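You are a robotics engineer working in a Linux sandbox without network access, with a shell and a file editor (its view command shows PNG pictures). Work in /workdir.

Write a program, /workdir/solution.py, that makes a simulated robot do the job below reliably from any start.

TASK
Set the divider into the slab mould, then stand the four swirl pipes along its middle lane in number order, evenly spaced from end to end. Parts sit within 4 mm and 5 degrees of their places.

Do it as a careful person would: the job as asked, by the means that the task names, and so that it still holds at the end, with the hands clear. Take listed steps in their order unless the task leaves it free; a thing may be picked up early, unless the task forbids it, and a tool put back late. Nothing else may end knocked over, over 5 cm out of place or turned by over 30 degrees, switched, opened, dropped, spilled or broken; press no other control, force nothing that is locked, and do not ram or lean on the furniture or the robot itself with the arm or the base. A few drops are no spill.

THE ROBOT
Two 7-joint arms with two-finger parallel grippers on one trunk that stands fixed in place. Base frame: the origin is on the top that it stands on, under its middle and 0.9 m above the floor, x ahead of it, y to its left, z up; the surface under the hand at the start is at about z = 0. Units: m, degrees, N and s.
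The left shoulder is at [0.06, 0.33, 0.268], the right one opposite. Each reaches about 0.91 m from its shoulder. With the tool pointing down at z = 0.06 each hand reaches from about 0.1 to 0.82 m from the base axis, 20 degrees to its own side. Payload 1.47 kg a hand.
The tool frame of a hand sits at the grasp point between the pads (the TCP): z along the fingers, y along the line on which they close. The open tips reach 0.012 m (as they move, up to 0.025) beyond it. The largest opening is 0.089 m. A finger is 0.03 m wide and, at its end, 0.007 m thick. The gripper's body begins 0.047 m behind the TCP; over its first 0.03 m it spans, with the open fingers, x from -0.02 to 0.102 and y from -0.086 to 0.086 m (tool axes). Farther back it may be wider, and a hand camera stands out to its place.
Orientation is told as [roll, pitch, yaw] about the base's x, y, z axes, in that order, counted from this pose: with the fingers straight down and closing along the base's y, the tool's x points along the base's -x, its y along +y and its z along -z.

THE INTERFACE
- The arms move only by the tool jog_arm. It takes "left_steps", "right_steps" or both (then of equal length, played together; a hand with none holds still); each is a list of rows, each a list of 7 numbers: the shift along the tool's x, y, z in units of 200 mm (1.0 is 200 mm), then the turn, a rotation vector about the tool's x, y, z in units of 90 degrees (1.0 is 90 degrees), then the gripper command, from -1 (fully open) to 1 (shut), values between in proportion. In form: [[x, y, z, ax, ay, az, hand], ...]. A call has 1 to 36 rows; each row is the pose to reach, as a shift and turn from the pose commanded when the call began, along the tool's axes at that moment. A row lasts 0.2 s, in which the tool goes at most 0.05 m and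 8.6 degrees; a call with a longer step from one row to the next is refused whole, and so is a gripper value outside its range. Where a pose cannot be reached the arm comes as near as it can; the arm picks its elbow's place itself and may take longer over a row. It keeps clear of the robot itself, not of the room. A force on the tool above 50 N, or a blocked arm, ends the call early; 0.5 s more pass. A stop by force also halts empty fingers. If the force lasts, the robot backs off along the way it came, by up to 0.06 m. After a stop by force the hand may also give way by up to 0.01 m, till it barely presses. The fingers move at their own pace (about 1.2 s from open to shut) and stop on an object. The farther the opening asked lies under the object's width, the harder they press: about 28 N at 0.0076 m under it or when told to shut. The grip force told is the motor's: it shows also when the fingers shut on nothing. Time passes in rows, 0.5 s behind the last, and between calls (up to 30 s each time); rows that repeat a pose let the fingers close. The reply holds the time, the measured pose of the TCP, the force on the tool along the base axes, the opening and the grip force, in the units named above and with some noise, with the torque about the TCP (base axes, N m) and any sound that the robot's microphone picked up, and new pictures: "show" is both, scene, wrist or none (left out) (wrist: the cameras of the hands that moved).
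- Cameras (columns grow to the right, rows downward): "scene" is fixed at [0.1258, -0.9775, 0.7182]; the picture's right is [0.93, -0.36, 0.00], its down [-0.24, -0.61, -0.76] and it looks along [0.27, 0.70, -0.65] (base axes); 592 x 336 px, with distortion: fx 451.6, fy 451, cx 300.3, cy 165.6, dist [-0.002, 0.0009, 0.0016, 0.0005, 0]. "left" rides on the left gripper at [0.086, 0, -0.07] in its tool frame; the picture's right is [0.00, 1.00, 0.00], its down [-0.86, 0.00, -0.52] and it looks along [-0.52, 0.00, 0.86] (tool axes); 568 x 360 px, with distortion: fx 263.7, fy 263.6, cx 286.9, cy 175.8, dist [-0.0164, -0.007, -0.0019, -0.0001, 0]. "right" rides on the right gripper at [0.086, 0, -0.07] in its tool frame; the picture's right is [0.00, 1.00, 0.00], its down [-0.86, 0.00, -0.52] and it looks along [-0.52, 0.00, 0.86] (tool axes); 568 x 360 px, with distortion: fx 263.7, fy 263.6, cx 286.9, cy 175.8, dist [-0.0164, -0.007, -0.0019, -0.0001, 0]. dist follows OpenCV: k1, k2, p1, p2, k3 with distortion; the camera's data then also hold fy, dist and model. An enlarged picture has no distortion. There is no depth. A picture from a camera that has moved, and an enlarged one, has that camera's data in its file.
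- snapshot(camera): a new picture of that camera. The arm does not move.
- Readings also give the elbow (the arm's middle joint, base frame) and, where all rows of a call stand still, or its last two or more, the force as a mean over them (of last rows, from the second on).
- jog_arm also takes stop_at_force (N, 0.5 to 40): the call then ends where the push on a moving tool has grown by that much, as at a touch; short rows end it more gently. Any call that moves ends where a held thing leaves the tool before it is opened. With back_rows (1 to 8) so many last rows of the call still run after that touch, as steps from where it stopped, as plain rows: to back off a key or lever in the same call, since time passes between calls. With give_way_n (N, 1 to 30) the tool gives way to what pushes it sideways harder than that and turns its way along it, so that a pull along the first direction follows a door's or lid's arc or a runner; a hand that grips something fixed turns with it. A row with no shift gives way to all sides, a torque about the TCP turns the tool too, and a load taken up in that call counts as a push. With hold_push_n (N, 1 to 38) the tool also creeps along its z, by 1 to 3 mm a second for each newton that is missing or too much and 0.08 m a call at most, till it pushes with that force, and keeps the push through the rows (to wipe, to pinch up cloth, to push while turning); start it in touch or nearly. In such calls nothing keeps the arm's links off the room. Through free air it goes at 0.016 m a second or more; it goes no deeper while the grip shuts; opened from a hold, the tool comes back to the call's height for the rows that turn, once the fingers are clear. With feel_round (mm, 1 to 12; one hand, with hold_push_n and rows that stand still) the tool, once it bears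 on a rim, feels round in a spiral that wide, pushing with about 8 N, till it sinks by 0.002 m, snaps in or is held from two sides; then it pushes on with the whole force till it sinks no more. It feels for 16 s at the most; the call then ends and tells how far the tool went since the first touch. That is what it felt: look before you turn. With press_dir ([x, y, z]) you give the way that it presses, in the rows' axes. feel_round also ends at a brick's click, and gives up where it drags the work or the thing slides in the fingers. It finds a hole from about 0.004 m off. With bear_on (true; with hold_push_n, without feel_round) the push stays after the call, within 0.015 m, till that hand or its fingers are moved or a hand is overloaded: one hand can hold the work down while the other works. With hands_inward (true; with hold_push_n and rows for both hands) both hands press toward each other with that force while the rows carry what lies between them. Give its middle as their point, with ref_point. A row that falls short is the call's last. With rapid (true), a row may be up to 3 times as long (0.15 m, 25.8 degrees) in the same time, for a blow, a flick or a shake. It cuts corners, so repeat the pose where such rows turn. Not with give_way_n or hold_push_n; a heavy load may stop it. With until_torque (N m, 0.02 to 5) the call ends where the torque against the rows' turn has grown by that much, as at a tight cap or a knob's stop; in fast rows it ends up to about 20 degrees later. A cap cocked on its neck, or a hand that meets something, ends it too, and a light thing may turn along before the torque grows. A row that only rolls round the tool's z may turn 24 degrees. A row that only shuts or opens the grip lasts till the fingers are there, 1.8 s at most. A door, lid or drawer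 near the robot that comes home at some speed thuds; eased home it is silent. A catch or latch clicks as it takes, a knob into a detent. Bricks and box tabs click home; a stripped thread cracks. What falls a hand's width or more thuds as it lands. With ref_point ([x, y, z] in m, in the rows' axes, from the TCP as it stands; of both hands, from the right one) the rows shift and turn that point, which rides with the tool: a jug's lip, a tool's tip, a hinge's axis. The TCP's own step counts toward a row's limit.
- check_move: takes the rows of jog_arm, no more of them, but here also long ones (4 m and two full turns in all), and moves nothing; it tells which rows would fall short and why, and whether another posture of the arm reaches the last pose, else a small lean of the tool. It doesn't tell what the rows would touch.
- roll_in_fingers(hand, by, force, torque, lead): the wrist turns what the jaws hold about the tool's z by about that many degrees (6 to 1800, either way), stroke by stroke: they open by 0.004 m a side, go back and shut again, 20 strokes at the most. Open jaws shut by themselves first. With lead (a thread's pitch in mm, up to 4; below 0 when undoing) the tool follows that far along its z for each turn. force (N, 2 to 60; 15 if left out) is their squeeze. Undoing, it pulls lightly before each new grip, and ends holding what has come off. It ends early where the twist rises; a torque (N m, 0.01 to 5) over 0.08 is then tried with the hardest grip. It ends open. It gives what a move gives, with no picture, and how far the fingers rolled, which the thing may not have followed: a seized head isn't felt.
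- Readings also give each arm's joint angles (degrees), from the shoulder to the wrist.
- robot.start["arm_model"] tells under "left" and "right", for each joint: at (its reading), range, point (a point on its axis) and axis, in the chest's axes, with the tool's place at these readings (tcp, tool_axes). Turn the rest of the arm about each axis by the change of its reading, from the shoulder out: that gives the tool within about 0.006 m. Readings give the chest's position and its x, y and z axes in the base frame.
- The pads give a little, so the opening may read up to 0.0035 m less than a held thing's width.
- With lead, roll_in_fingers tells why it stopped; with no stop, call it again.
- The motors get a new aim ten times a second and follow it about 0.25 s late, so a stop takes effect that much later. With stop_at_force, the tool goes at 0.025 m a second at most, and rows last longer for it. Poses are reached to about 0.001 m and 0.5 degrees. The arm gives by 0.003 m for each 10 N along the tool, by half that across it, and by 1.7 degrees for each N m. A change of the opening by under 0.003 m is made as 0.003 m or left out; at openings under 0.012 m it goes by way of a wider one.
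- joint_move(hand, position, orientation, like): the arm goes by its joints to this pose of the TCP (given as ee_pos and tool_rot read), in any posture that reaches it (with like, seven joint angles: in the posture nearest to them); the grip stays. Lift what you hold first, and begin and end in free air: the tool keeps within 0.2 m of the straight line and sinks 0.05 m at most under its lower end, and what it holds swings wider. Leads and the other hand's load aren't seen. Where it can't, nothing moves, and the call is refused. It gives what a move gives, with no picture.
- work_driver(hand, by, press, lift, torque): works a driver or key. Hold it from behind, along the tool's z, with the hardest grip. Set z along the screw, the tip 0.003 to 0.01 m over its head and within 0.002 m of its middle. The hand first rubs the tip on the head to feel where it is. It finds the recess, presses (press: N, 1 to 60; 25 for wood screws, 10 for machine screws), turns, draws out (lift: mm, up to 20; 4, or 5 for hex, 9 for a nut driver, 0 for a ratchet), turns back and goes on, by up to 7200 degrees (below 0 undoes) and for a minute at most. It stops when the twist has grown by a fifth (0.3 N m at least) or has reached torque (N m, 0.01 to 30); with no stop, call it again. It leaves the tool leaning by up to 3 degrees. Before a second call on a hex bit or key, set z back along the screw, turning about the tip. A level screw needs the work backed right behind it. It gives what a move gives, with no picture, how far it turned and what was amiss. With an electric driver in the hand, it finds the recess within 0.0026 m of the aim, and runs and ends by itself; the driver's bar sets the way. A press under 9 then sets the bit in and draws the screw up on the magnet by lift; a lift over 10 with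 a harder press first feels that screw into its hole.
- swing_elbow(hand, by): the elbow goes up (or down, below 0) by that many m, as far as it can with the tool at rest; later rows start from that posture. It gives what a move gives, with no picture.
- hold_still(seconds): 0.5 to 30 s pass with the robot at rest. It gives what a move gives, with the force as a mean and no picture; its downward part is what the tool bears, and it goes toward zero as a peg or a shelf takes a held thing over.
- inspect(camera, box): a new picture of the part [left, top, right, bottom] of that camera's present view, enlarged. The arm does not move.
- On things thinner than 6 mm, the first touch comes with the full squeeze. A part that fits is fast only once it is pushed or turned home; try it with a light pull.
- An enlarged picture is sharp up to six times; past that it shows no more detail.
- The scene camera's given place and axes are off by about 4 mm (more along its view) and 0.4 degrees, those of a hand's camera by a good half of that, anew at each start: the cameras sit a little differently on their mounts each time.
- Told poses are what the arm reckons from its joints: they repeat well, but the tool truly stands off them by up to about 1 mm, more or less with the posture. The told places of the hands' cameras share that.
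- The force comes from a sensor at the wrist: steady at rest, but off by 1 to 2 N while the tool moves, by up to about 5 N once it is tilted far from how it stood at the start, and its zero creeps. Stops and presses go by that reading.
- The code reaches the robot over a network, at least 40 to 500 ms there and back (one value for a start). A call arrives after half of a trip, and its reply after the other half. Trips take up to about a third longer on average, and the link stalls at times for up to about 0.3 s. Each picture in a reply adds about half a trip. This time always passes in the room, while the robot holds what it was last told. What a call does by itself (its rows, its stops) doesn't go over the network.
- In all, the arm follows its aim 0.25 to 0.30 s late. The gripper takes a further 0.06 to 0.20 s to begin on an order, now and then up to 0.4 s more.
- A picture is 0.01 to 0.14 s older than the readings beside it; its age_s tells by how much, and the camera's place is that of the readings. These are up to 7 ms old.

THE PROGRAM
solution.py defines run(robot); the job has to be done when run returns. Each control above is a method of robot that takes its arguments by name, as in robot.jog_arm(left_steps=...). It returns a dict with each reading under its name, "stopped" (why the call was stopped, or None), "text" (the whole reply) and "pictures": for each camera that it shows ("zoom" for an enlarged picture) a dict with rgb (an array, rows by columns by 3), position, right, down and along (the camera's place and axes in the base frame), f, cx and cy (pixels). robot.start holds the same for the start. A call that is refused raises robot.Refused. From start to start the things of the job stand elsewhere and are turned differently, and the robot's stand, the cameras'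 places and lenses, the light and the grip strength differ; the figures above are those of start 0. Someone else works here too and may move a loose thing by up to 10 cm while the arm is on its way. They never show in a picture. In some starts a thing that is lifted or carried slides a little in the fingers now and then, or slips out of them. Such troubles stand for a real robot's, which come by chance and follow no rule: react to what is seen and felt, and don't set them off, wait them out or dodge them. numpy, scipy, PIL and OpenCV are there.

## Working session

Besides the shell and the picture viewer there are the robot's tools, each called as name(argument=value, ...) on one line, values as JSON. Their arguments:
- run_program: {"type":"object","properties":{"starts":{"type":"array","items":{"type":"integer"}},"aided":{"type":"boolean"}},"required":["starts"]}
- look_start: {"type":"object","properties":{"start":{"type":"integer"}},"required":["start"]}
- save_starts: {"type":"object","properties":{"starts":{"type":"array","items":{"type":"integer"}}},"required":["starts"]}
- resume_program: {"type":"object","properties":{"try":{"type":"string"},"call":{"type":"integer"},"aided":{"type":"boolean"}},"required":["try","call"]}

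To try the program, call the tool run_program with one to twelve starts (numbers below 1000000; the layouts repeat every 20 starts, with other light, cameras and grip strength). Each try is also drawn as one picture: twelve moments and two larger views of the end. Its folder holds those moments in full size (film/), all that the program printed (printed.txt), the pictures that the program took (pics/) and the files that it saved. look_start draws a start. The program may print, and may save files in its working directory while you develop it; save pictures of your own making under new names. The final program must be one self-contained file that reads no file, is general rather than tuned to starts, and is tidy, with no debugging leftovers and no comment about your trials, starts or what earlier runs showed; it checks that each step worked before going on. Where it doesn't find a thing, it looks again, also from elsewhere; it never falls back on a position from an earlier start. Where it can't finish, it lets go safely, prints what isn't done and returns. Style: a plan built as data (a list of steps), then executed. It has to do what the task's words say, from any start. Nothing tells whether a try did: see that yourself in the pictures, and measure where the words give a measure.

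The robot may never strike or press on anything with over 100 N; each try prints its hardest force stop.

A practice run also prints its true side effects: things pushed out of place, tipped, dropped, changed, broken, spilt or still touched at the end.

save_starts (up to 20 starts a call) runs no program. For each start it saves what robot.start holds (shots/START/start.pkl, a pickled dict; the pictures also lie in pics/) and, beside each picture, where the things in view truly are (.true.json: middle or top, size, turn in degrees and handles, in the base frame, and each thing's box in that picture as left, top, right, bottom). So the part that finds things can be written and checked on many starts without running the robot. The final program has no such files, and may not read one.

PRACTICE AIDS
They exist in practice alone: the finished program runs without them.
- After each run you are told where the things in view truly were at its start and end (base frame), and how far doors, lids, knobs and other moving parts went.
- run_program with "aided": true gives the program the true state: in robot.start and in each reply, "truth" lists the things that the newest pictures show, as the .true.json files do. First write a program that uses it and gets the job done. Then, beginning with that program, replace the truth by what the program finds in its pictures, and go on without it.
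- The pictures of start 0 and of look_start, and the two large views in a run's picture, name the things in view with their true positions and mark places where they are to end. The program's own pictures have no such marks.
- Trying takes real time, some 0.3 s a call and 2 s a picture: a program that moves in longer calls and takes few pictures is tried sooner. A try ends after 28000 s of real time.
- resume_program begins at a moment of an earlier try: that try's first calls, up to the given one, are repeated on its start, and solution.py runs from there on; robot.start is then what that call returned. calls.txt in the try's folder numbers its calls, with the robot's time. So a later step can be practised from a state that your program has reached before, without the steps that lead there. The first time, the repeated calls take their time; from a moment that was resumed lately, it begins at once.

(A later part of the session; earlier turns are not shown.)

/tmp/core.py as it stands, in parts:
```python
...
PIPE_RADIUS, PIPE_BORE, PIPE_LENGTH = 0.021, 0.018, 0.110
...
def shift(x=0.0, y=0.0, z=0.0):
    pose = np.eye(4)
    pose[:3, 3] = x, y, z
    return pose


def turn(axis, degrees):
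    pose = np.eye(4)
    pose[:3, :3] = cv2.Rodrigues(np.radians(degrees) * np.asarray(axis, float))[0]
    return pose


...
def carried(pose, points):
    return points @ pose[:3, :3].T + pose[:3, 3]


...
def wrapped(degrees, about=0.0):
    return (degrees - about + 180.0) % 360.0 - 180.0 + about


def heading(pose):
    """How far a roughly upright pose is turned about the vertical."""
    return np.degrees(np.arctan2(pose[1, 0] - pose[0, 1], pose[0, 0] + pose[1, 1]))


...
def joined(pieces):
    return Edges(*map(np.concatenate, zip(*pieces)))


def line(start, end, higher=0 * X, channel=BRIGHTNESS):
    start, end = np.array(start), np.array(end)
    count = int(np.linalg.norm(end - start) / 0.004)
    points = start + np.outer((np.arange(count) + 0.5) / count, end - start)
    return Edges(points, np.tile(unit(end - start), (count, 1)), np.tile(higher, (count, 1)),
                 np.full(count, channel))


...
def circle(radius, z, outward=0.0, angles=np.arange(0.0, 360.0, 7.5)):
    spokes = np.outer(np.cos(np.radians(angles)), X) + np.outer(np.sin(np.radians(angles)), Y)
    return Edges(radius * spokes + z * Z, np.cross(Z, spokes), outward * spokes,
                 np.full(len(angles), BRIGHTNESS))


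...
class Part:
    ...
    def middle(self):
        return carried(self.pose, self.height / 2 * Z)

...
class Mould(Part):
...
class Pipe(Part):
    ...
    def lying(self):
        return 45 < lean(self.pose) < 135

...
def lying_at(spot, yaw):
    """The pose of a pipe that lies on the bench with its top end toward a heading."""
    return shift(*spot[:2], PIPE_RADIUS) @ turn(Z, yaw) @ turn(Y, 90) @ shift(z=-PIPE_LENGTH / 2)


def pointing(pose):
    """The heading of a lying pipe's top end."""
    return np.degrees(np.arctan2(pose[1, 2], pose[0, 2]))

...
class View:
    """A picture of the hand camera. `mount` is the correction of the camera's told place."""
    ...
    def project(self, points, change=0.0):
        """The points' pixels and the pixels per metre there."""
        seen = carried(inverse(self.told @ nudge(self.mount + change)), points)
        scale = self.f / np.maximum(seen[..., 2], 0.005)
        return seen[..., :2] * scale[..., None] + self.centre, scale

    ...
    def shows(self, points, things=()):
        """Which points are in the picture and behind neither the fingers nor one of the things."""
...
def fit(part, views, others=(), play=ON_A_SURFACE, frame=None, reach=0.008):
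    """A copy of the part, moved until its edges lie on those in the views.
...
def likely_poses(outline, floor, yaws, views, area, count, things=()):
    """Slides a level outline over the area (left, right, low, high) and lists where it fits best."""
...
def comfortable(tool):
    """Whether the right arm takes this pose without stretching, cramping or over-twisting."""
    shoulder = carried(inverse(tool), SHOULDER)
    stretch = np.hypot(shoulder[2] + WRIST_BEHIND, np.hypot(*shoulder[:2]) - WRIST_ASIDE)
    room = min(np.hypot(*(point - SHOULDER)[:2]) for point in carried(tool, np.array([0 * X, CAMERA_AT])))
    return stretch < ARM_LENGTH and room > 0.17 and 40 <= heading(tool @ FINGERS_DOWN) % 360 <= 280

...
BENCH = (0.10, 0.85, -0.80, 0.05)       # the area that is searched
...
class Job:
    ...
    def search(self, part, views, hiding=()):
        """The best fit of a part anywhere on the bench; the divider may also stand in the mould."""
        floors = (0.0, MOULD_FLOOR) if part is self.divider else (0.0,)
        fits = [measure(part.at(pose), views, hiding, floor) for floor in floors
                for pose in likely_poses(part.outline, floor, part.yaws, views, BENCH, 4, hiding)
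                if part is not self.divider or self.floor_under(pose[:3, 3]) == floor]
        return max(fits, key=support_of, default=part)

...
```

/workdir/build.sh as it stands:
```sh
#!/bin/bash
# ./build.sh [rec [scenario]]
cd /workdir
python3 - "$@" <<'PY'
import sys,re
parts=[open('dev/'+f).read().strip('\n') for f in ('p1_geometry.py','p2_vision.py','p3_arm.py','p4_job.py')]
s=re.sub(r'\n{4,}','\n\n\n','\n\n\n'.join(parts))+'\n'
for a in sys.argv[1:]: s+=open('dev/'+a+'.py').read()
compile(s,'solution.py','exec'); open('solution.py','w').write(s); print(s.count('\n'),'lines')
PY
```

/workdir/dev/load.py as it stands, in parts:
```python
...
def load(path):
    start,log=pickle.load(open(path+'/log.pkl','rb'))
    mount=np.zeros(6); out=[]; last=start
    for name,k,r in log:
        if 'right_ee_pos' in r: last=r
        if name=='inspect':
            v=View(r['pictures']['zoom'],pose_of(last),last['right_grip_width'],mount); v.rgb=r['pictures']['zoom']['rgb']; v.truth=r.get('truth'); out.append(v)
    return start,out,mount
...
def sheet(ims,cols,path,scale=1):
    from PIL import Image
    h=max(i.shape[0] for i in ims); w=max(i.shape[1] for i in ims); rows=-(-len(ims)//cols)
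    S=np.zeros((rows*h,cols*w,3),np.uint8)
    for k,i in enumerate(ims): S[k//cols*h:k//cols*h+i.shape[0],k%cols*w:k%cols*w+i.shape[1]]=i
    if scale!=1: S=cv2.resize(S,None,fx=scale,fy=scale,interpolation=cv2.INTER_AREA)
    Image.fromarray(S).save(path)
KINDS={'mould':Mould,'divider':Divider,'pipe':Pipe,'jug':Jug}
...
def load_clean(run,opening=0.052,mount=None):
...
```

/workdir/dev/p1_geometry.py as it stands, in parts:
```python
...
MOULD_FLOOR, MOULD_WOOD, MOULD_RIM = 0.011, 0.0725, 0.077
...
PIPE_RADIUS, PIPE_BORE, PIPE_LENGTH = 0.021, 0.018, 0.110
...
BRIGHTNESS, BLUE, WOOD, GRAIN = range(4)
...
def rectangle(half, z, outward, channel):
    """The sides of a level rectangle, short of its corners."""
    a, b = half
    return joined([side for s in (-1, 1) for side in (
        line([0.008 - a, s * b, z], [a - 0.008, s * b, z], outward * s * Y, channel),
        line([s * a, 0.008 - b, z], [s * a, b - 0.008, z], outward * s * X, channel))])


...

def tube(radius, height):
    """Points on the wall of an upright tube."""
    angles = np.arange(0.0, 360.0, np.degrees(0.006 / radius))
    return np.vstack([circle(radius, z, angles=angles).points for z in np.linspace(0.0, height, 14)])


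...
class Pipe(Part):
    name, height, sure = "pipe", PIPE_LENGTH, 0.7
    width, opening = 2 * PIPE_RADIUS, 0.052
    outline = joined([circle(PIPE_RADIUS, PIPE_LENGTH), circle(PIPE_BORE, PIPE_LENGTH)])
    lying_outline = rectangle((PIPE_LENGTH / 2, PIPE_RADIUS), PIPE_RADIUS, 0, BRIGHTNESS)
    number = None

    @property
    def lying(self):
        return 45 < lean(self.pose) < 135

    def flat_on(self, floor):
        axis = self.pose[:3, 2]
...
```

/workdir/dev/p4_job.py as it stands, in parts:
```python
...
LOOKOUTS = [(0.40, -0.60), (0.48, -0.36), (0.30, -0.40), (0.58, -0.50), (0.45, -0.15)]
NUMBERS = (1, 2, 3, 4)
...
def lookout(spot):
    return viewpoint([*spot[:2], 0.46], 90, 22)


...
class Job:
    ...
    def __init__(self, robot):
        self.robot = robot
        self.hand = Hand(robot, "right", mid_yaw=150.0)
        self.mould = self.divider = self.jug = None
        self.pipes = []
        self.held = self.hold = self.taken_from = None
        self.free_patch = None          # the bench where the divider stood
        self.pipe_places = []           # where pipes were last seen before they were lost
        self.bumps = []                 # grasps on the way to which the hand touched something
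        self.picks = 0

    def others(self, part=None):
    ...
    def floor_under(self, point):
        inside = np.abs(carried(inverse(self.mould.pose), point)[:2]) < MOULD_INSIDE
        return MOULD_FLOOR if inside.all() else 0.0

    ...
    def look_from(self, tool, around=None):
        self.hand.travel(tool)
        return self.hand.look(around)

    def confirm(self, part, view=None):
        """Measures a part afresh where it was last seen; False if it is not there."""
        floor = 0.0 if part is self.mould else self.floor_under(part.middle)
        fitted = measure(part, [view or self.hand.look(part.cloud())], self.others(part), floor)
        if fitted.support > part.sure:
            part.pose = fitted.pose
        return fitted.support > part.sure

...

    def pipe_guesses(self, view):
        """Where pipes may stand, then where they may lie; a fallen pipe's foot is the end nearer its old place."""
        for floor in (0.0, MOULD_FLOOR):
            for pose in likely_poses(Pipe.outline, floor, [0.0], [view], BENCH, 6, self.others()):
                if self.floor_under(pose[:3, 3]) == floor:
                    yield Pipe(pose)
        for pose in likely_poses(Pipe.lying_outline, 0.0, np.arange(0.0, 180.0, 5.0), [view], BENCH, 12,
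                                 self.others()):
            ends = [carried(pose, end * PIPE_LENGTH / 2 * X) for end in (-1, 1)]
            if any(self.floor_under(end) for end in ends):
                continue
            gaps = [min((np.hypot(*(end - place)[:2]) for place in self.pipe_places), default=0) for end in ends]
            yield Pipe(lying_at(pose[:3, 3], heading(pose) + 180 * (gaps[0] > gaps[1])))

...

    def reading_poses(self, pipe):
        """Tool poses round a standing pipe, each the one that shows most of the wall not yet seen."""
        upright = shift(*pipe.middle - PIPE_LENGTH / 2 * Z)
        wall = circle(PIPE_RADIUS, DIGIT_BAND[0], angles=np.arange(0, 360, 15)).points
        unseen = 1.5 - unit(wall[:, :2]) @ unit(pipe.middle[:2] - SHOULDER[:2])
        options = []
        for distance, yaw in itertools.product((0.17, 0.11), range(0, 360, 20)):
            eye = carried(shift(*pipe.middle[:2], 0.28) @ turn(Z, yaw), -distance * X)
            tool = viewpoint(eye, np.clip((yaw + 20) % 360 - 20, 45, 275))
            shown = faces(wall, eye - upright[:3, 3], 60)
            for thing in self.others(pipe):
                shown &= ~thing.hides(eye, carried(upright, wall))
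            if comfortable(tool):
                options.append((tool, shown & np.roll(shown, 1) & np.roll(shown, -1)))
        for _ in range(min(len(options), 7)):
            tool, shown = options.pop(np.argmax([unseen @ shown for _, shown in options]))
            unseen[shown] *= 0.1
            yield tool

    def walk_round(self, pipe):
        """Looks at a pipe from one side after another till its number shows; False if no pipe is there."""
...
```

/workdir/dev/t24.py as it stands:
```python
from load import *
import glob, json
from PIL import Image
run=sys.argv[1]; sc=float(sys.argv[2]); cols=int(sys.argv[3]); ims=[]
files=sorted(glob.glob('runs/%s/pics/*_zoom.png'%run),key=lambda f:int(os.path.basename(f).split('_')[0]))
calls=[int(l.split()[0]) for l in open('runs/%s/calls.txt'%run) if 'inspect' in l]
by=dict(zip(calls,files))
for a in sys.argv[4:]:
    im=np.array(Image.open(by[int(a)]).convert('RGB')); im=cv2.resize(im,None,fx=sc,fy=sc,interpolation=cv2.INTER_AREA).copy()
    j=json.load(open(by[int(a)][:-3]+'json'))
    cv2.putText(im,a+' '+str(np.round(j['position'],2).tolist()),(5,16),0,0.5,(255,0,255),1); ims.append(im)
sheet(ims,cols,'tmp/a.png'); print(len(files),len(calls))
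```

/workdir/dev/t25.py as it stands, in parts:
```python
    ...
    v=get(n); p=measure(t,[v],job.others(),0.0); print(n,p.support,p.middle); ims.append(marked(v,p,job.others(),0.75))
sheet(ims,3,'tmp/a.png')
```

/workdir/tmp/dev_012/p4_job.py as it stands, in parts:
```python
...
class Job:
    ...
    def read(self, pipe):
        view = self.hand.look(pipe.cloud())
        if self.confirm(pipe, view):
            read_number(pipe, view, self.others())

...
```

```bash
cd /workdir && cat > dev/t29.py <<'E'
from load import *
data=pickle.load(open('tmp/lying.pkl','rb'))
cases=[]
for run,n,z,pose,op,m,ly,oth,st in data:
    v=View(z,pose,op,m); others=[KINDS[k](p) for k,p in oth]
    for t in ly:
        p=Pipe(lying_at(t['centre'],t['yaw']+90))
        pts=carried(p.pose,np.array([[a,b,c] for a in(-.02,.02) for b in (-.02,.02) for c in (0,.055,.11)]))
        if v.shows(pts,others).mean()>0.8: cases.append((run,n,v,others,p))
get,calls=load_clean('021_start204'); M=Mould(shift(0.265,-0.45)@turn(Z,90))
cases.append(('204',317,get(317),[M],Pipe(lying_at([0.495,-0.674],-79))))
print(len(cases))
def beyond(a,b):
    E=joined([line([s*a,t*PIPE_RADIUS,PIPE_RADIUS],[s*b,t*PIPE_RADIUS,PIPE_RADIUS]) for s in(-1,1) for t in(-1,1)])
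    return E._replace(tangents=np.cross(Z,E.tangents))
base=Pipe.lying_outline
variants={'now':base,'stop.06-.09':joined([base,beyond(.06,.09)]),'stop.06-.11':joined([base,beyond(.06,.11)])}
for name,o in variants.items():
    ranks=[]
    for run,n,v,others,p in cases:
        G=likely_poses(o,0.0,np.arange(0,180,5.),[v],BENCH,30,others); r=99
        for k,g in enumerate(G):
            if np.linalg.norm(g[:2,3]-p.middle[:2])<0.02 and abs(wrapped(2*(heading(g)-pointing(p.pose))))<24:
                f=fit(Pipe(lying_at(g[:3,3],heading(g))),[v],others)
                if f.support>0.35 and np.linalg.norm(f.middle-p.middle)<0.008: r=k; break
        ranks.append(r)
    print(name,ranks,np.mean(np.array(ranks)<12))
print([c[0]+':%d'%c[1] for c in cases])
E
time python3 dev/t29.py
```

```text
66
now [0, 0, 1, 0, 0, 0, 0, 99, 99, 99, 1, 0, 1, 0, 3, 99, 0, 1, 1, 2, 3, 99, 0, 0, 0, 99, 0, 1, 1, 8, 99, 0, 99, 99, 6, 0, 99, 7, 99, 0, 0, 0, 0, 0, 1, 99, 99, 0, 99, 1, 99, 0, 0, 99, 0, 0, 0, 1, 99, 5, 1, 99, 0, 99, 0, 99] 0.696969696969697
stop.06-.09 [0, 0, 0, 0, 0, 0, 0, 2, 99, 99, 1, 0, 1, 0, 4, 99, 0, 1, 2, 0, 0, 99, 0, 99, 0, 99, 0, 0, 0, 2, 2, 0, 99, 99, 1, 0, 0, 99, 99, 0, 0, 0, 0, 0, 1, 99, 99, 0, 99, 99, 0, 0, 0, 99, 0, 0, 0, 0, 99, 1, 0, 99, 1, 99, 1, 20] 0.7121212121212122
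stop.06-.11 [0, 0, 1, 0, 0, 0, 0, 99, 99, 99, 1, 0, 99, 0, 5, 99, 0, 1, 2, 0, 0, 99, 0, 99, 0, 99, 0, 0, 0, 2, 3, 0, 99, 99, 3, 0, 0, 99, 99, 0, 0, 99, 0, 0, 1, 99, 99, 0, 99, 1, 0, 0, 0, 99, 0, 0, 0, 0, 99, 1, 0, 99, 1, 17, 0, 99] 0.6818181818181818
['014_start15:143', '014_start16:87', '014_start16:108', '014_start18:95', '014_start18:118', '014_start18:124', '015_start18:81', '015_start18:99', '015_start18:122', '015_start18:377', '015_start23:94', '015_start23:156', '015_start23:227', '015_start23:348', '015_start23:387', '015_start23:443', '015_start23:460', '015_start24:85', '015_start25:83', '015_start25:83', '015_start25:173', '015_start25:180', '015_start25:184', '015_start26:105', '015_start27:75', '015_start27:93', '016_start18:94', '016_start18:115', '016_start23:102', '016_start23:205', '019_start26:85', '019_start26:85', '019_start26:108', '019_start26:108', '019_start26:113', '019_start26:113', '019_start26:464', '019_start26:469', '019_start26:590', '019_start26:599', '019_start27:80', '019_start27:102', '020_start26:82', '020_start27:83', '020_start27:83', '020_start27:114', '020_start27:114', '020_start28:85', '020_start28:112', '020_start28:112', '020_start28:293', '020_start28:300', '020_start28:597', '020_start28:604', '020_start29:100', '020_start29:890', '020_start29:905', '020_start31:87', '020_start31:121', '020_start31:448', '020_start31:448', '020_start31:469', '020_start31:667', '020_start31:677', '020_start31:731', '204:317']
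real	1m51.051s
user	1m50.825s
sys	0m0.144s
```

```bash
cd /workdir && cat > dev/lycases.py <<'E'
from load import *
data=pickle.load(open('tmp/lying.pkl','rb'))
cases=[]
for run,n,z,pose,op,m,ly,oth,st in data:
    v=View(z,pose,op,m); v.rgb=z['rgb']; others=[KINDS[k](p) for k,p in oth]
    for t in ly:
        p=Pipe(lying_at(t['centre'],t['yaw']+90))
        pts=carried(p.pose,np.array([[a,b,c] for a in(-.02,.02) for b in (-.02,.02) for c in (0,.055,.11)]))
        if v.shows(pts,others).mean()>0.8: cases.append((run,n,v,others,p))
get,calls=load_clean('021_start204'); M=Mould(shift(0.265,-0.45)@turn(Z,90))
cases.append(('204',317,get(317),[M],Pipe(lying_at([0.495,-0.674],-79))))
E
cat > dev/t30.py <<'E'
from lycases import *
ims=[]
for k in (7,8,9,15,21,23,25,30,32,33,36,37,38,45,46,48,49,50,53,58,61,63,65,0):
    run,n,v,others,p=cases[k]; (x,y),=v.project(p.middle[None])[0]; s=1.7
    im=cv2.warpAffine(v.rgb,np.array([[s,0,100-x*s],[0,s,100-y*s]]),(200,200),flags=cv2.INTER_CUBIC)
    for q in v.project(carried(p.pose,np.array([0*Z,.11*Z])))[0]: cv2.circle(im,(int(100+(q[0]-x)*s),int(100+(q[1]-y)*s)),2,(255,0,0),-1)
    cv2.putText(im,'%d %.2f'%(k,fit(p,[v],others).support),(3,15),0,.5,(255,0,255),1); ims.append(im)
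sheet(ims,6,'tmp/a.png')
E
python3 dev/t30.py
```

```text
(no output)
```

View /workdir/tmp/a.png

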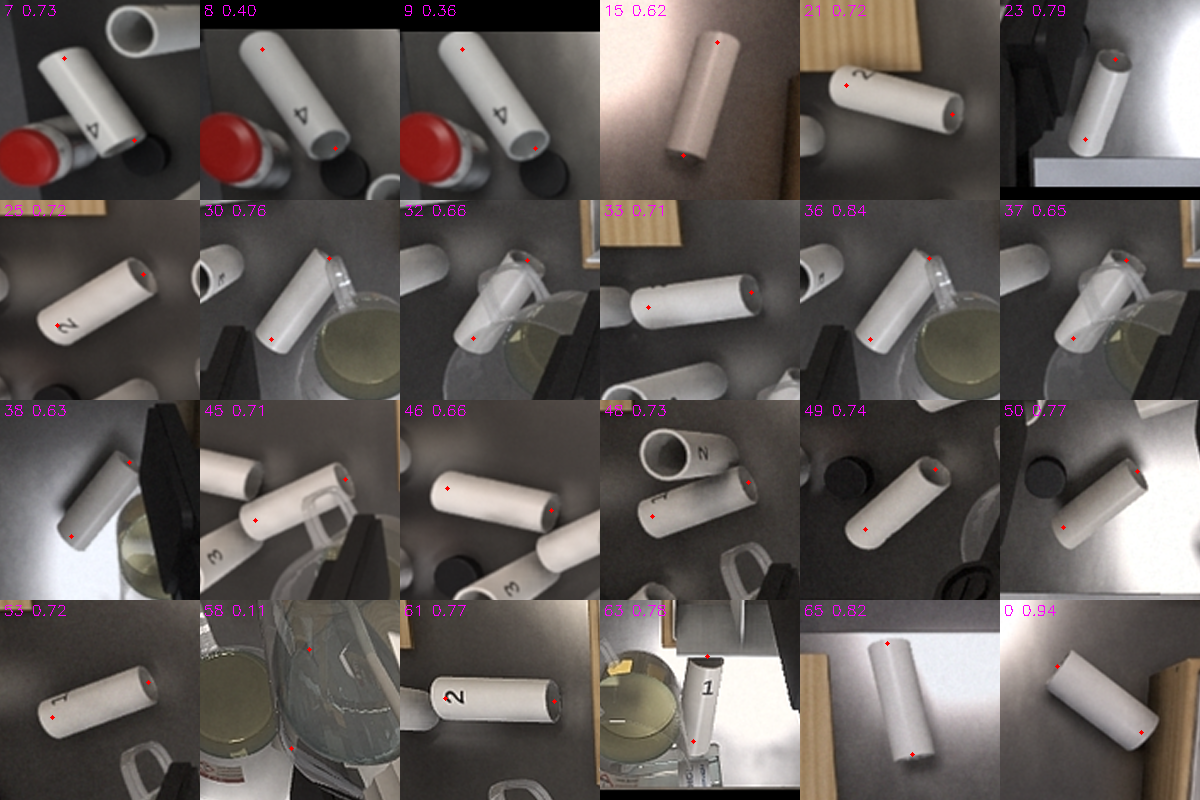

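```bash
cd /workdir && cat > dev/t29.py <<'E'
from lycases import *
import time
def beyond(a,b,R=PIPE_RADIUS):
    E=joined([line([s*a,t*R,PIPE_RADIUS],[s*b,t*R,PIPE_RADIUS]) for s in(-1,1) for t in(-1,1)])
    return E._replace(tangents=np.cross(Z,E.tangents))
base=Pipe.lying_outline
def flanks(R,h=0.052): return joined([line([-h,t*R,PIPE_RADIUS],[h,t*R,PIPE_RADIUS]) for t in(-1,1)])
variants={'now':base,'stop':joined([base,beyond(.06,.09)]),'flank22':joined([flanks(.022),beyond(.065,.10,.022)]),
 'wide':joined([flanks(.021),flanks(.024),beyond(.065,.11,.021),beyond(.065,.11,.024)])}
for name in sys.argv[1:]:
    o=variants[name]; ranks=[]
    for run,n,v,others,p in cases:
        G=likely_poses(o,0.0,np.arange(0,180,5.),[v],BENCH,30,others); r=99
        for k,g in enumerate(G):
            if np.linalg.norm(g[:2,3]-p.middle[:2])<0.04 and abs(wrapped(2*(heading(g)-pointing(p.pose))))<30:
                f=max((fit(Pipe(lying_at(carried(g,a*X),heading(g))),[v],others) for a in (0,-.008,.008,-.016,.016)),key=support_of)
                if f.support>0.35 and np.linalg.norm(f.middle-p.middle)<0.006: r=k; break
        ranks.append(r)
    print(name,ranks,np.mean(np.array(ranks)<12))
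E
(python3 dev/t29.py now stop & python3 dev/t29.py flank22 wide; wait)
```

```text
flank22 [0, 0, 2, 0, 1, 0, 0, 99, 99, 99, 2, 1, 3, 0, 7, 6, 0, 26, 2, 3, 2, 2, 0, 0, 0, 0, 0, 1, 0, 3, 3, 0, 10, 0, 6, 0, 1, 4, 2, 0, 0, 1, 0, 0, 1, 0, 1, 0, 2, 0, 0, 0, 0, 0, 0, 0, 0, 1, 99, 16, 99, 0, 2, 3, 2, 8] 0.8939393939393939
wide [0, 1, 3, 0, 1, 0, 0, 99, 99, 99, 8, 3, 7, 1, 9, 8, 0, 15, 4, 5, 2, 2, 0, 0, 0, 0, 0, 1, 7, 14, 7, 0, 8, 0, 10, 0, 3, 4, 7, 0, 1, 3, 2, 0, 1, 2, 0, 3, 2, 0, 0, 0, 0, 1, 0, 0, 1, 3, 99, 23, 99, 1, 7, 14, 7, 28] 0.8484848484848485
now [0, 0, 1, 0, 0, 0, 0, 99, 99, 99, 1, 0, 1, 0, 3, 7, 0, 1, 1, 2, 3, 1, 0, 0, 0, 0, 0, 1, 1, 8, 2, 0, 4, 2, 6, 0, 3, 2, 3, 0, 0, 0, 0, 0, 1, 0, 2, 0, 3, 0, 3, 0, 0, 0, 0, 0, 0, 1, 99, 5, 1, 0, 0, 99, 0, 99] 0.9090909090909091
stop [0, 0, 0, 0, 0, 0, 0, 99, 99, 99, 1, 0, 1, 0, 4, 5, 0, 1, 2, 0, 0, 2, 0, 0, 0, 0, 0, 0, 0, 2, 2, 0, 5, 0, 1, 0, 0, 1, 0, 0, 0, 0, 0, 0, 1, 0, 1, 0, 1, 0, 0, 0, 0, 0, 0, 0, 0, 0, 99, 1, 0, 0, 1, 0, 1, 20] 0.9242424242424242
```

```bash
cd /workdir && python3 - <<'E'
def sub(path,a,b):
    s=open(path).read(); assert s.count(a)==1,(path,a,s.count(a)); open(path,'w').write(s.replace(a,b))
G='dev/p1_geometry.py'; J='dev/p4_job.py'
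sub(G,'''def tube(radius, height):''','''def bar(half, z):
    """The outline of a level bar. Crosswise edges past its ends count against longer straight lines."""
    past = joined([line([s * (half[0] + 0.005), t * half[1], z], [s * (half[0] + 0.035), t * half[1], z])
                   for s in (-1, 1) for t in (-1, 1)])
    return joined([rectangle(half, z, 0, BRIGHTNESS), past._replace(tangents=np.cross(Z, past.tangents))])


def tube(radius, height):''')
sub(G,'lying_outline = rectangle((PIPE_LENGTH / 2, PIPE_RADIUS), PIPE_RADIUS, 0, BRIGHTNESS)','lying_outline = bar((PIPE_LENGTH / 2, PIPE_RADIUS), PIPE_RADIUS)')
s=open(J).read()
i=s.index('    def pipe_guesses'); j=s.index('    def reading_poses')
s=s[:i]+'''    def pipe_candidates(self, view):
        """Fits of standing pipes, then of lying ones; a fallen pipe's foot is the end nearer its old place."""
        for floor in (0.0, MOULD_FLOOR):
            for pose in likely_poses(Pipe.outline, floor, [0.0], [view], BENCH, 6, self.others()):
                if self.floor_under(pose[:3, 3]) == floor:
                    yield fit(Pipe(pose), [view], self.others())
        for pose in likely_poses(Pipe.lying_outline, 0.0, np.arange(0.0, 180.0, 5.0), [view], BENCH, 12,
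                                 self.others()):
            ends = [carried(pose, end * PIPE_LENGTH / 2 * X) for end in (-1, 1)]
            if any(self.floor_under(end) for end in ends):
                continue
            gaps = [min((np.hypot(*(end - place)[:2]) for place in self.pipe_places), default=0) for end in ends]
            lying = lying_at(pose[:3, 3], heading(pose) + 180 * (gaps[0] > gaps[1]))
            yield max((fit(Pipe(lying @ shift(z=along)), [view], self.others())
                       for along in np.linspace(-0.016, 0.016, 5)), key=support_of)

    def find_pipes(self):
        """Looks for the pipes that are not accounted for, and reads their numbers.

        Each search that leaves one missing moves the lookouts, so that glare and cover fall elsewhere.
        """
        aside = carried(turn(Z, 137 * self.vain_searches), 0.06 * bool(self.vain_searches) * -Y)[:2]
        for spot in LOOKOUTS[1:] + LOOKOUTS[:1]:
            if len(self.pipes) == len(NUMBERS):
                break
            view, known = self.look_from(lookout(spot + aside)), len(self.pipes)
            for pipe in self.pipe_candidates(view):
                is_new = all(np.linalg.norm(pipe.middle - other.middle) > 0.035 for other in self.pipes)
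                if is_new and pipe.support > pipe.sure / 2 and self.confirm(pipe):
                    self.pipes.append(pipe)
                if len(self.pipes) == len(NUMBERS):
                    break
            for pipe in self.pipes[known:]:
                if not self.walk_round(pipe):
                    self.pipes.remove(pipe)
        self.vain_searches += len(self.pipes) < len(NUMBERS)

'''+s[j:]
open(J,'w').write(s)
sub(J,'''        self.picks = 0
''','''        self.picks = self.vain_searches = 0
''')
E
./build.sh rec; cat > dev/t31.py <<'E'
from load import *
for k in range(9):
    aside=carried(turn(Z,137*k),0.06*bool(k)*-Y)[:2]; print(np.round(aside,3),[bool(comfortable(lookout(s+aside))) for s in LOOKOUTS])
E
python3 dev/t31.py; python3 dev/t24.py 021_start209 0.55 4 161 163 165 167 174 182 189 198
```

```text
1246 lines
[0. 0.] [True, True, True, True, True]
[0.041 0.044] [True, True, True, True, True]
[-0.06  -0.004] [True, True, True, True, True]
[ 0.047 -0.038] [True, True, True, True, True]
[-0.008  0.059] [True, True, True, True, True]
[-0.034 -0.049] [True, True, True, True, True]
[0.059 0.012] [True, True, True, True, True]
[-0.051  0.031] [True, True, True, True, True]
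[ 0.017 -0.058] [True, True, True, True, True]Traceback (most recent call last):
  File "/workdir/dev/t24.py", line 9, in <module>
    im=np.array(Image.open(by[int(a)]).convert('RGB')); im=cv2.resize(im,None,fx=sc,fy=sc,interpolation=cv2.INTER_AREA).copy()
                           ~~^^^^^^^^
KeyError: 174
```

View /workdir/tmp/a.png

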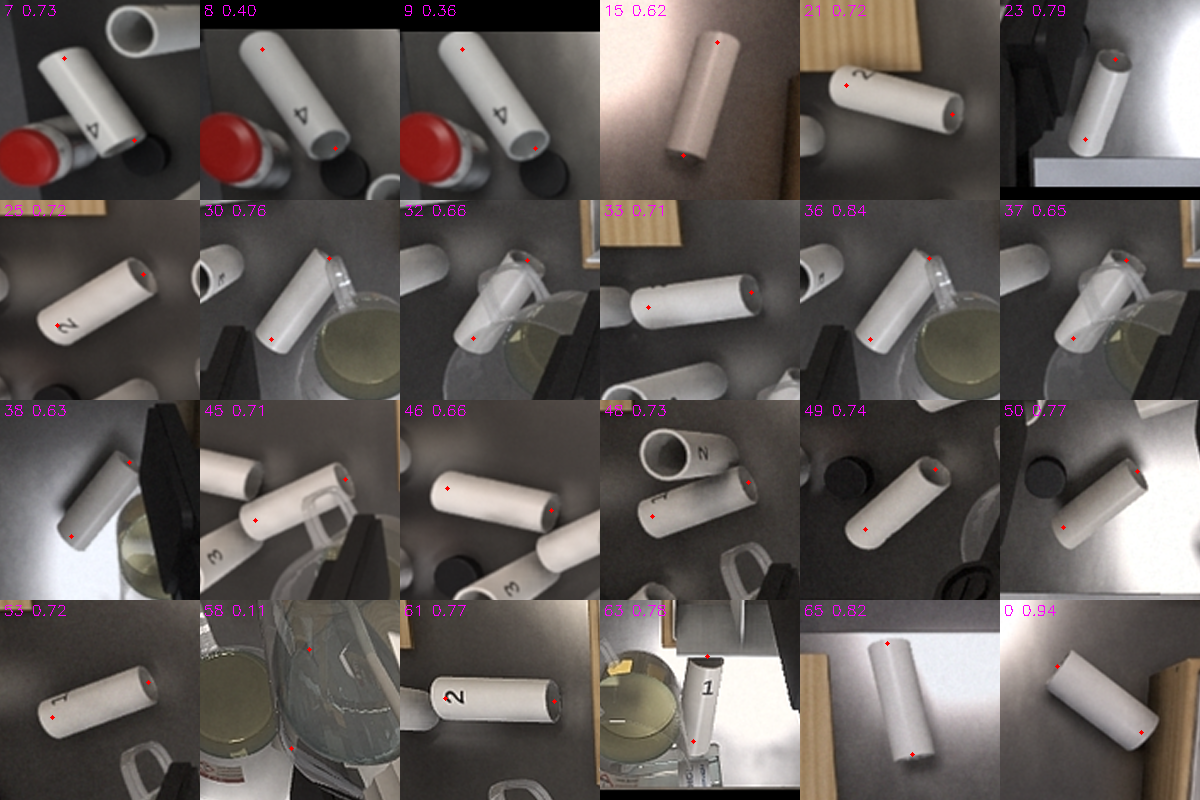

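run_program(starts=[204,209], aided=true)

```text
start 204: the program ran to its end; ended at 452 s after 269 calls; force stops 0; side effects: none; picture: runs/022_start204/film.png
truly, at the start (base frame, m): mould divider middle [0.472, -0.565, 0.05], turned -90.0 degrees; swirl pipe middle [0.41, -0.397, 0.055], turned -74.0 degrees; swirl pipe middle [0.505, -0.382, 0.055], turned -102.0 degrees; swirl pipe middle [0.561, -0.293, 0.055], turned 72.0 degrees; swirl pipe middle [0.692, -0.396, 0.055], turned 138.0 degrees; silicone spatula middle [0.383, 0.092, 0.108], turned 130.0 degrees; lye jug middle [0.41, -0.228, 0.068], turned 110.0 degrees; spray head middle [0.215, -0.165, 0.149], slid to -0.0 (shut 0.0, open 0.007); slab mould middle [0.265, -0.45, 0.039], turned -90.0 degrees; alcohol spray middle [0.215, -0.165, 0.067], turned -90.0 degrees; mixing bowl middle [0.355, 0.146, 0.076], turned -41.0 degrees; jar lid middle [0.65, -0.235, 0.007], turned -90.0 degrees; white work mat middle [0.475, 0.155, 0.001], turned -91.0 degrees; bamboo swirl stick middle [0.26, -0.665, 0.004], turned -2.0 degrees; dial middle [0.735, -0.245, 0.048], turned to 0.0 degrees (shut 0.0, open 355.0); fragrance jar middle [0.622, 0.19, 0.046], turned -78.0 degrees
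truly, at the end (base frame, m): mould divider middle [0.263, -0.451, 0.061], turned -90.0 degrees; swirl pipe middle [0.264, -0.358, 0.066], turned -92.0 degrees; swirl pipe middle [0.264, -0.419, 0.066], turned -90.0 degrees; swirl pipe middle [0.264, -0.481, 0.066], turned -90.0 degrees; swirl pipe middle [0.265, -0.543, 0.066], turned -90.0 degrees; silicone spatula middle [0.383, 0.092, 0.108], turned 130.0 degrees; mixing bowl middle [0.355, 0.146, 0.076], turned -41.0 degrees; slab mould middle [0.265, -0.45, 0.039], turned -90.0 degrees; lye jug middle [0.41, -0.228, 0.068], turned 110.0 degrees; bamboo swirl stick middle [0.26, -0.665, 0.004], turned -2.0 degrees; white work mat middle [0.475, 0.155, 0.001], turned -91.0 degrees; spray head middle [0.215, -0.165, 0.149], slid to -0.0 (shut 0.0, open 0.007)
truly, parts that move: spray head slides from 0 (shut) to 7 (open) mm: -0 at the start, -0 to -0 on the way, -0 at the end; dial turns from 0 (shut) to 355 (open) degrees: 0 at the start, 0 to 0 on the way, 0 at the end
set the divider into the mould: it slipped out of the fingers
Done.
clock 452 cpu 22 calls 269

start 209: the program ran to its end; ended at 405 s after 285 calls; force stops 0; side effects: none; picture: runs/022_start209/film.png
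truly, at the start (base frame, m): mould divider middle [0.472, -0.565, 0.05], turned -90.0 degrees; swirl pipe middle [0.419, -0.349, 0.055], turned -96.0 degrees; swirl pipe middle [0.486, -0.394, 0.055], turned -93.0 degrees; swirl pipe middle [0.555, -0.336, 0.055], turned -67.0 degrees; swirl pipe middle [0.653, -0.362, 0.055], turned 52.0 degrees; silicone spatula middle [0.383, 0.092, 0.108], turned 130.0 degrees; lye jug middle [0.41, -0.228, 0.068], turned 110.0 degrees; mixing bowl middle [0.355, 0.146, 0.076], turned -41.0 degrees; slab mould middle [0.265, -0.45, 0.039], turned -90.0 degrees; spray head middle [0.215, -0.165, 0.149], slid to -0.0 (shut 0.0, open 0.007); white work mat middle [0.474, 0.155, 0.001], turned -90.0 degrees; alcohol spray middle [0.215, -0.165, 0.067], turned -90.0 degrees; fragrance jar middle [0.622, 0.19, 0.046], turned -78.0 degrees; jar lid middle [0.65, -0.235, 0.007], turned -90.0 degrees; dial middle [0.735, -0.245, 0.048], turned to 0.0 degrees (shut 0.0, open 355.0); bamboo swirl stick middle [0.26, -0.665, 0.004], turned -2.0 degrees
truly, at the end (base frame, m): mould divider middle [0.265, -0.45, 0.061], turned -90.0 degrees; swirl pipe middle [0.266, -0.359, 0.066], turned -91.0 degrees; swirl pipe middle [0.265, -0.42, 0.066], turned -90.0 degrees; swirl pipe middle [0.265, -0.481, 0.066], turned -90.0 degrees; swirl pipe middle [0.265, -0.543, 0.066], turned -90.0 degrees; silicone spatula middle [0.383, 0.092, 0.108], turned 130.0 degrees; mixing bowl middle [0.355, 0.146, 0.076], turned -41.0 degrees; lye jug middle [0.41, -0.228, 0.068], turned 110.0 degrees; slab mould middle [0.265, -0.45, 0.039], turned -90.0 degrees; spray head middle [0.215, -0.165, 0.149], slid to -0.0 (shut 0.0, open 0.007); white work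 mat middle [0.474, 0.155, 0.001], turned -90.0 degrees; alcohol spray middle [0.215, -0.165, 0.067], turned -90.0 degrees; gold-taped pouring jug middle [0.23, 0.486, 0.058], turned -12.0 degrees
truly, parts that move: spray head slides from 0 (shut) to 7 (open) mm: -0 at the start, -0 to -0 on the way, -0 at the end; dial turns from 0 (shut) to 355 (open) degrees: 0 at the start, 0 to 0 on the way, 0 at the end
stand pipe 2 in the middle lane: it slipped out of the fingers
stand pipe 3 in the middle lane: it slipped out of the fingers
Done.
clock 405 cpu 20 calls 285
```

```bash
cd /workdir && sed -n 166,174p runs/021_start209/calls.txt; cat > solution.py <<'E'
def run(robot):
    s = robot.start
    print(s['stopped'], s['right_ee_pos'], s['right_tool_rot'], s['right_grip_width'], s['text'][-60:])
    for k in range(5):
        r = robot.snapshot(camera='right')
        print(r.get('clock'), [(t['centre'], t['tilt']) for t in r['truth'] if t['name'] == 'swirl pipe' and t['centre'][0] > 0.33])
E
```

```text
166 257.8 s jog_arm
167 258.0 s inspect
168 259.9 s jog_arm
169 261.5 s jog_arm
170 263.6 s jog_arm
171 265.7 s jog_arm
172 266.5 s jog_arm
173 269.2 s hold_still
174 274.2 s jog_arm
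```

resume_program(try="021_start209", call=170, aided=true)

```text
start 209: the program ran to its end; ended at 265 s after 5 calls; force stops 0; side effects: pipe on the floor; picture: runs/023_start209/film.png
truly, at the start (base frame, m): mould divider middle [0.472, -0.565, 0.05], turned -90.0 degrees; swirl pipe middle [0.419, -0.349, 0.055], turned -96.0 degrees; swirl pipe middle [0.486, -0.394, 0.055], turned -93.0 degrees; swirl pipe middle [0.555, -0.336, 0.055], turned -67.0 degrees; swirl pipe middle [0.653, -0.362, 0.055], turned 52.0 degrees; silicone spatula middle [0.383, 0.092, 0.108], turned 130.0 degrees; lye jug middle [0.41, -0.228, 0.068], turned 110.0 degrees; mixing bowl middle [0.355, 0.146, 0.076], turned -41.0 degrees; slab mould middle [0.265, -0.45, 0.039], turned -90.0 degrees; spray head middle [0.215, -0.165, 0.149], slid to -0.0 (shut 0.0, open 0.007); white work mat middle [0.474, 0.155, 0.001], turned -90.0 degrees; alcohol spray middle [0.215, -0.165, 0.067], turned -90.0 degrees; fragrance jar middle [0.622, 0.19, 0.046], turned -78.0 degrees; jar lid middle [0.65, -0.235, 0.007], turned -90.0 degrees; dial middle [0.735, -0.245, 0.048], turned to 0.0 degrees (shut 0.0, open 355.0); bamboo swirl stick middle [0.26, -0.665, 0.004], turned -2.0 degrees
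truly, at the end (base frame, m): mould divider middle [0.265, -0.451, 0.061], turned -90.0 degrees; swirl pipe middle [0.265, -0.358, 0.066], turned -91.0 degrees; swirl pipe middle [0.265, -0.42, 0.066], turned -90.0 degrees; swirl pipe middle [0.266, -0.481, 0.066], turned -92.0 degrees; swirl pipe middle [0.863, -0.315, -0.355], turned 128.0 degrees; dial middle [0.735, -0.245, 0.048], turned to 0.0 degrees (shut 0.0, open 355.0); jar lid middle [0.65, -0.235, 0.007], turned -90.0 degrees; kitchen timer middle [0.735, -0.245, 0.017], turned -80.0 degrees; mould lid middle [0.678, -0.585, 0.016], turned -90.0 degrees; lye jug middle [0.41, -0.228, 0.068], turned 110.0 degrees; silicone spatula middle [0.383, 0.092, 0.108], turned 130.0 degrees; mixing bowl middle [0.355, 0.146, 0.076], turned -41.0 degrees; white work mat middle [0.474, 0.155, 0.001], turned -90.0 degrees; slab mould middle [0.265, -0.45, 0.039], turned -90.0 degrees; cup of gold colourant middle [0.362, 0.473, 0.029], turned -90.0 degrees; gold-taped pouring jug middle [0.23, 0.486, 0.058], turned -12.0 degrees
truly, parts that move: spray head slides from 0 (shut) to 7 (open) mm: -0 at the start, -0 to -0 on the way, -0 at the end; dial turns from 0 (shut) to 355 (open) degrees: 0 at the start, 0 to 0 on the way, 0 at the end
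stopped in row 8 (right hand): the held thing left the tool; the commanded pose is now the measured one [0.6528, -0.3621, 0.1953] [0.2, 0.1, -126.5] 0.0129 ng left the tool; the commanded pose is now the measured one
None [([0.726, -0.407, 0.024], 87)]
None [([0.752, -0.376, 0.021], 90)]
None [([0.774, -0.352, 0.021], 90)]
None [([0.793, -0.333, 0.021], 93)]
None [([0.834, -0.322, -0.088], 155)]
```

```bash
cd /workdir && ./build.sh rec >/dev/null; cat > dev/t32.py <<'E'
import glob,re,numpy as np
out=[]
for f in sorted(glob.glob('runs/0*/trace.txt')):
    L=open(f).read().split('\n')
    for i,l in enumerate(L):
        m=re.search(r'STOP stopped in row (\d+).*left the tool.*\[([-\d.]+), ([-\d.]+), ([-\d.]+)\] \[',l)
        if not m: continue
        prev=[x for x in L[:i] if re.search(r'\] pick',x)]
        if not prev or 'pipe' not in prev[-1]: continue
        p=np.array([float(m[2]),float(m[3])]); c=[]
        for x in L[i+1:]:
            if re.search(r'\] (pick|stand_up)',x): break
            q=re.search(r'confirm<walk_round pipe \[ *([-\d.]+) +([-\d.]+) +([-\d.]+) *\].*sup (0\.[7-9]|1)',x)
            if q: c.append((np.hypot(float(q[1])-p[0],float(q[2])-p[1]),float(q[3])))
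        if c: d,z=min(c); out.append((float(m[4]),round(d*1000),z))
print([(round(a-0.112,3),b,'L' if z<0.04 else '') for a,b,z in sorted(out)])
E
python3 dev/t32.py; python3 - <<'E'
import pickle
s,log=pickle.load(open('/workdir/runs/022_start209/log.pkl','rb'))
for n,(name,k,r) in enumerate(log):
    if r.get('stopped') and 'left the' in r['stopped']:
        for m in (n-1,n): print(m,log[m][2]['clock'],log[m][2]['right_grip_width'],log[m][2]['right_gripper_force'],log[m][2]['right_ee_pos'])
E
```

```text
[(-0.029, 3, 'L'), (0.015, 42, 'L'), (0.016, 105, 'L'), (0.039, 29, 'L'), (0.044, 63, 'L'), (0.046, 3, ''), (0.047, 5, ''), (0.05, 2, ''), (0.051, 2, ''), (0.054, 3, ''), (0.054, 1, ''), (0.055, 3, ''), (0.056, 1, ''), (0.057, 4, ''), (0.057, 9, ''), (0.062, 1, ''), (0.062, 1, ''), (0.065, 3, ''), (0.065, 3, ''), (0.065, 2, ''), (0.068, 67, 'L'), (0.075, 2, ''), (0.075, 3, ''), (0.119, 1, ''), (0.153, 39, ''), (0.156, 67, 'L'), (0.156, 43, ''), (0.174, 120, 'L')]
109 180.5 0.0407 26.9 [0.4854, -0.3952, 0.1123]
110 182.1 0.012 2.0 [0.4857, -0.3944, 0.1694]
173 270.8 0.0412 26.5 [0.5552, -0.3368, 0.1121]
174 272.6 0.0092 1.4 [0.5553, -0.3369, 0.177]
```

```bash
cd /workdir && cat > dev/mk_lift.sh <<'E'
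cat > /workdir/solution.py <<P
import numpy as np
def run(robot):
    s = robot.start
    print(s['right_ee_pos'], s['right_grip_width'], s['right_gripper_force'])
    sp = np.r_[0.5, np.ones(12), 0.5]
    r = robot.jog_arm(right_steps=[[0, 0, -0.155 * k / 0.2, 0, 0, 0, $1] for k in np.cumsum(sp) / sp.sum()])
    print(r['stopped'], r['right_ee_pos'], r['right_grip_width'], r['right_gripper_force'])
    robot.hold_still(seconds=1.0)
    r = robot.snapshot(camera='right')
    print([(t['centre'], t['tilt']) for t in r['truth'] if t['name'] == 'swirl pipe' and t['centre'][0] > 0.33])
P
E
bash dev/mk_lift.sh 1.0
```

```text
(no output)
```

resume_program(try="021_start209", call=169, aided=true)

```text
start 209: the program ran to its end; ended at 265 s after 3 calls; force stops 0; side effects: none; picture: runs/024_start209/film.png
truly, at the start (base frame, m): mould divider middle [0.472, -0.565, 0.05], turned -90.0 degrees; swirl pipe middle [0.419, -0.349, 0.055], turned -96.0 degrees; swirl pipe middle [0.486, -0.394, 0.055], turned -93.0 degrees; swirl pipe middle [0.555, -0.336, 0.055], turned -67.0 degrees; swirl pipe middle [0.653, -0.362, 0.055], turned 52.0 degrees; silicone spatula middle [0.383, 0.092, 0.108], turned 130.0 degrees; lye jug middle [0.41, -0.228, 0.068], turned 110.0 degrees; mixing bowl middle [0.355, 0.146, 0.076], turned -41.0 degrees; slab mould middle [0.265, -0.45, 0.039], turned -90.0 degrees; spray head middle [0.215, -0.165, 0.149], slid to -0.0 (shut 0.0, open 0.007); white work mat middle [0.474, 0.155, 0.001], turned -90.0 degrees; alcohol spray middle [0.215, -0.165, 0.067], turned -90.0 degrees; fragrance jar middle [0.622, 0.19, 0.046], turned -78.0 degrees; jar lid middle [0.65, -0.235, 0.007], turned -90.0 degrees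; dial middle [0.735, -0.245, 0.048], turned to 0.0 degrees (shut 0.0, open 355.0); bamboo swirl stick middle [0.26, -0.665, 0.004], turned -2.0 degrees
truly, at the end (base frame, m): mould divider middle [0.265, -0.451, 0.061], turned -90.0 degrees; swirl pipe middle [0.265, -0.358, 0.066], turned -91.0 degrees; swirl pipe middle [0.265, -0.42, 0.066], turned -90.0 degrees; swirl pipe middle [0.266, -0.481, 0.066], turned -92.0 degrees; swirl pipe middle [0.723, -0.412, 0.024], turned 54.0 degrees; dial middle [0.735, -0.245, 0.048], turned to 0.0 degrees (shut 0.0, open 355.0); jar lid middle [0.65, -0.235, 0.007], turned -90.0 degrees; kitchen timer middle [0.735, -0.245, 0.017], turned -80.0 degrees; mould lid middle [0.678, -0.585, 0.016], turned -90.0 degrees; lye jug middle [0.41, -0.228, 0.068], turned 110.0 degrees; silicone spatula middle [0.383, 0.092, 0.108], turned 130.0 degrees; mixing bowl middle [0.355, 0.146, 0.076], turned -41.0 degrees; white work mat middle [0.474, 0.155, 0.001], turned -90.0 degrees; slab mould middle [0.265, -0.45, 0.039], turned -90.0 degrees; cup of gold colourant middle [0.362, 0.473, 0.029], turned -90.0 degrees; gold-taped pouring jug middle [0.23, 0.486, 0.058], turned -12.0 degrees
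truly, parts that move: spray head slides from 0 (shut) to 7 (open) mm: -0 at the start, -0 to -0 on the way, -0 at the end; dial turns from 0 (shut) to 355 (open) degrees: 0 at the start, 0 to 0 on the way, 0 at the end
[0.6519, -0.3617, 0.1119] 0.0407 27.9
stopped in row 8 (right hand): the held thing left the tool; the commanded pose is now the measured one [0.6528, -0.3621, 0.1956] 0.0129 1.4
[([0.723, -0.412, 0.024], 87)]
```

```bash
cd /workdir && bash dev/mk_lift.sh 0.12
```

```text
(no output)
```

resume_program(try="021_start209", call=169, aided=true)

```text
start 209: the program ran to its end; ended at 267 s after 3 calls; force stops 0; side effects: pipe is still touched; picture: runs/025_start209/film.png
truly, at the start (base frame, m): mould divider middle [0.472, -0.565, 0.05], turned -90.0 degrees; swirl pipe middle [0.419, -0.349, 0.055], turned -96.0 degrees; swirl pipe middle [0.486, -0.394, 0.055], turned -93.0 degrees; swirl pipe middle [0.555, -0.336, 0.055], turned -67.0 degrees; swirl pipe middle [0.653, -0.362, 0.055], turned 52.0 degrees; silicone spatula middle [0.383, 0.092, 0.108], turned 130.0 degrees; lye jug middle [0.41, -0.228, 0.068], turned 110.0 degrees; mixing bowl middle [0.355, 0.146, 0.076], turned -41.0 degrees; slab mould middle [0.265, -0.45, 0.039], turned -90.0 degrees; spray head middle [0.215, -0.165, 0.149], slid to -0.0 (shut 0.0, open 0.007); white work mat middle [0.474, 0.155, 0.001], turned -90.0 degrees; alcohol spray middle [0.215, -0.165, 0.067], turned -90.0 degrees; fragrance jar middle [0.622, 0.19, 0.046], turned -78.0 degrees; jar lid middle [0.65, -0.235, 0.007], turned -90.0 degrees; dial middle [0.735, -0.245, 0.048], turned to 0.0 degrees (shut 0.0, open 355.0); bamboo swirl stick middle [0.26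, -0.665, 0.004], turned -2.0 degrees
truly, at the end (base frame, m): mould divider middle [0.265, -0.451, 0.061], turned -90.0 degrees; swirl pipe middle [0.265, -0.358, 0.066], turned -91.0 degrees; swirl pipe middle [0.265, -0.42, 0.066], turned -90.0 degrees; swirl pipe middle [0.266, -0.481, 0.066], turned -92.0 degrees; swirl pipe middle [0.653, -0.362, 0.21], turned 53.0 degrees; dial middle [0.735, -0.245, 0.048], turned to 0.0 degrees (shut 0.0, open 355.0); jar lid middle [0.65, -0.235, 0.007], turned -90.0 degrees; kitchen timer middle [0.735, -0.245, 0.017], turned -80.0 degrees; silicone spatula middle [0.383, 0.092, 0.108], turned 130.0 degrees; mould lid middle [0.678, -0.585, 0.016], turned -90.0 degrees; lye jug middle [0.41, -0.228, 0.068], turned 110.0 degrees; mixing bowl middle [0.355, 0.146, 0.076], turned -41.0 degrees; white work mat middle [0.474, 0.155, 0.001], turned -90.0 degrees; cup of gold colourant middle [0.362, 0.473, 0.029], turned -90.0 degrees; gold-taped pouring jug middle [0.23, 0.486, 0.058], turned -12.0 degrees
truly, parts that move: spray head slides from 0 (shut) to 7 (open) mm: -0 at the start, -0 to -0 on the way, -0 at the end; dial turns from 0 (shut) to 355 (open) degrees: 0 at the start, 0 to 0 on the way, 0 at the end
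[0.6519, -0.3617, 0.1119] 0.0407 27.9
None [0.6526, -0.3613, 0.2662] 0.0407 16.9
[([0.653, -0.362, 0.21], 1)]
```

```bash
cd /workdir && ./build.sh rec drop
```

```text
1264 lines
```

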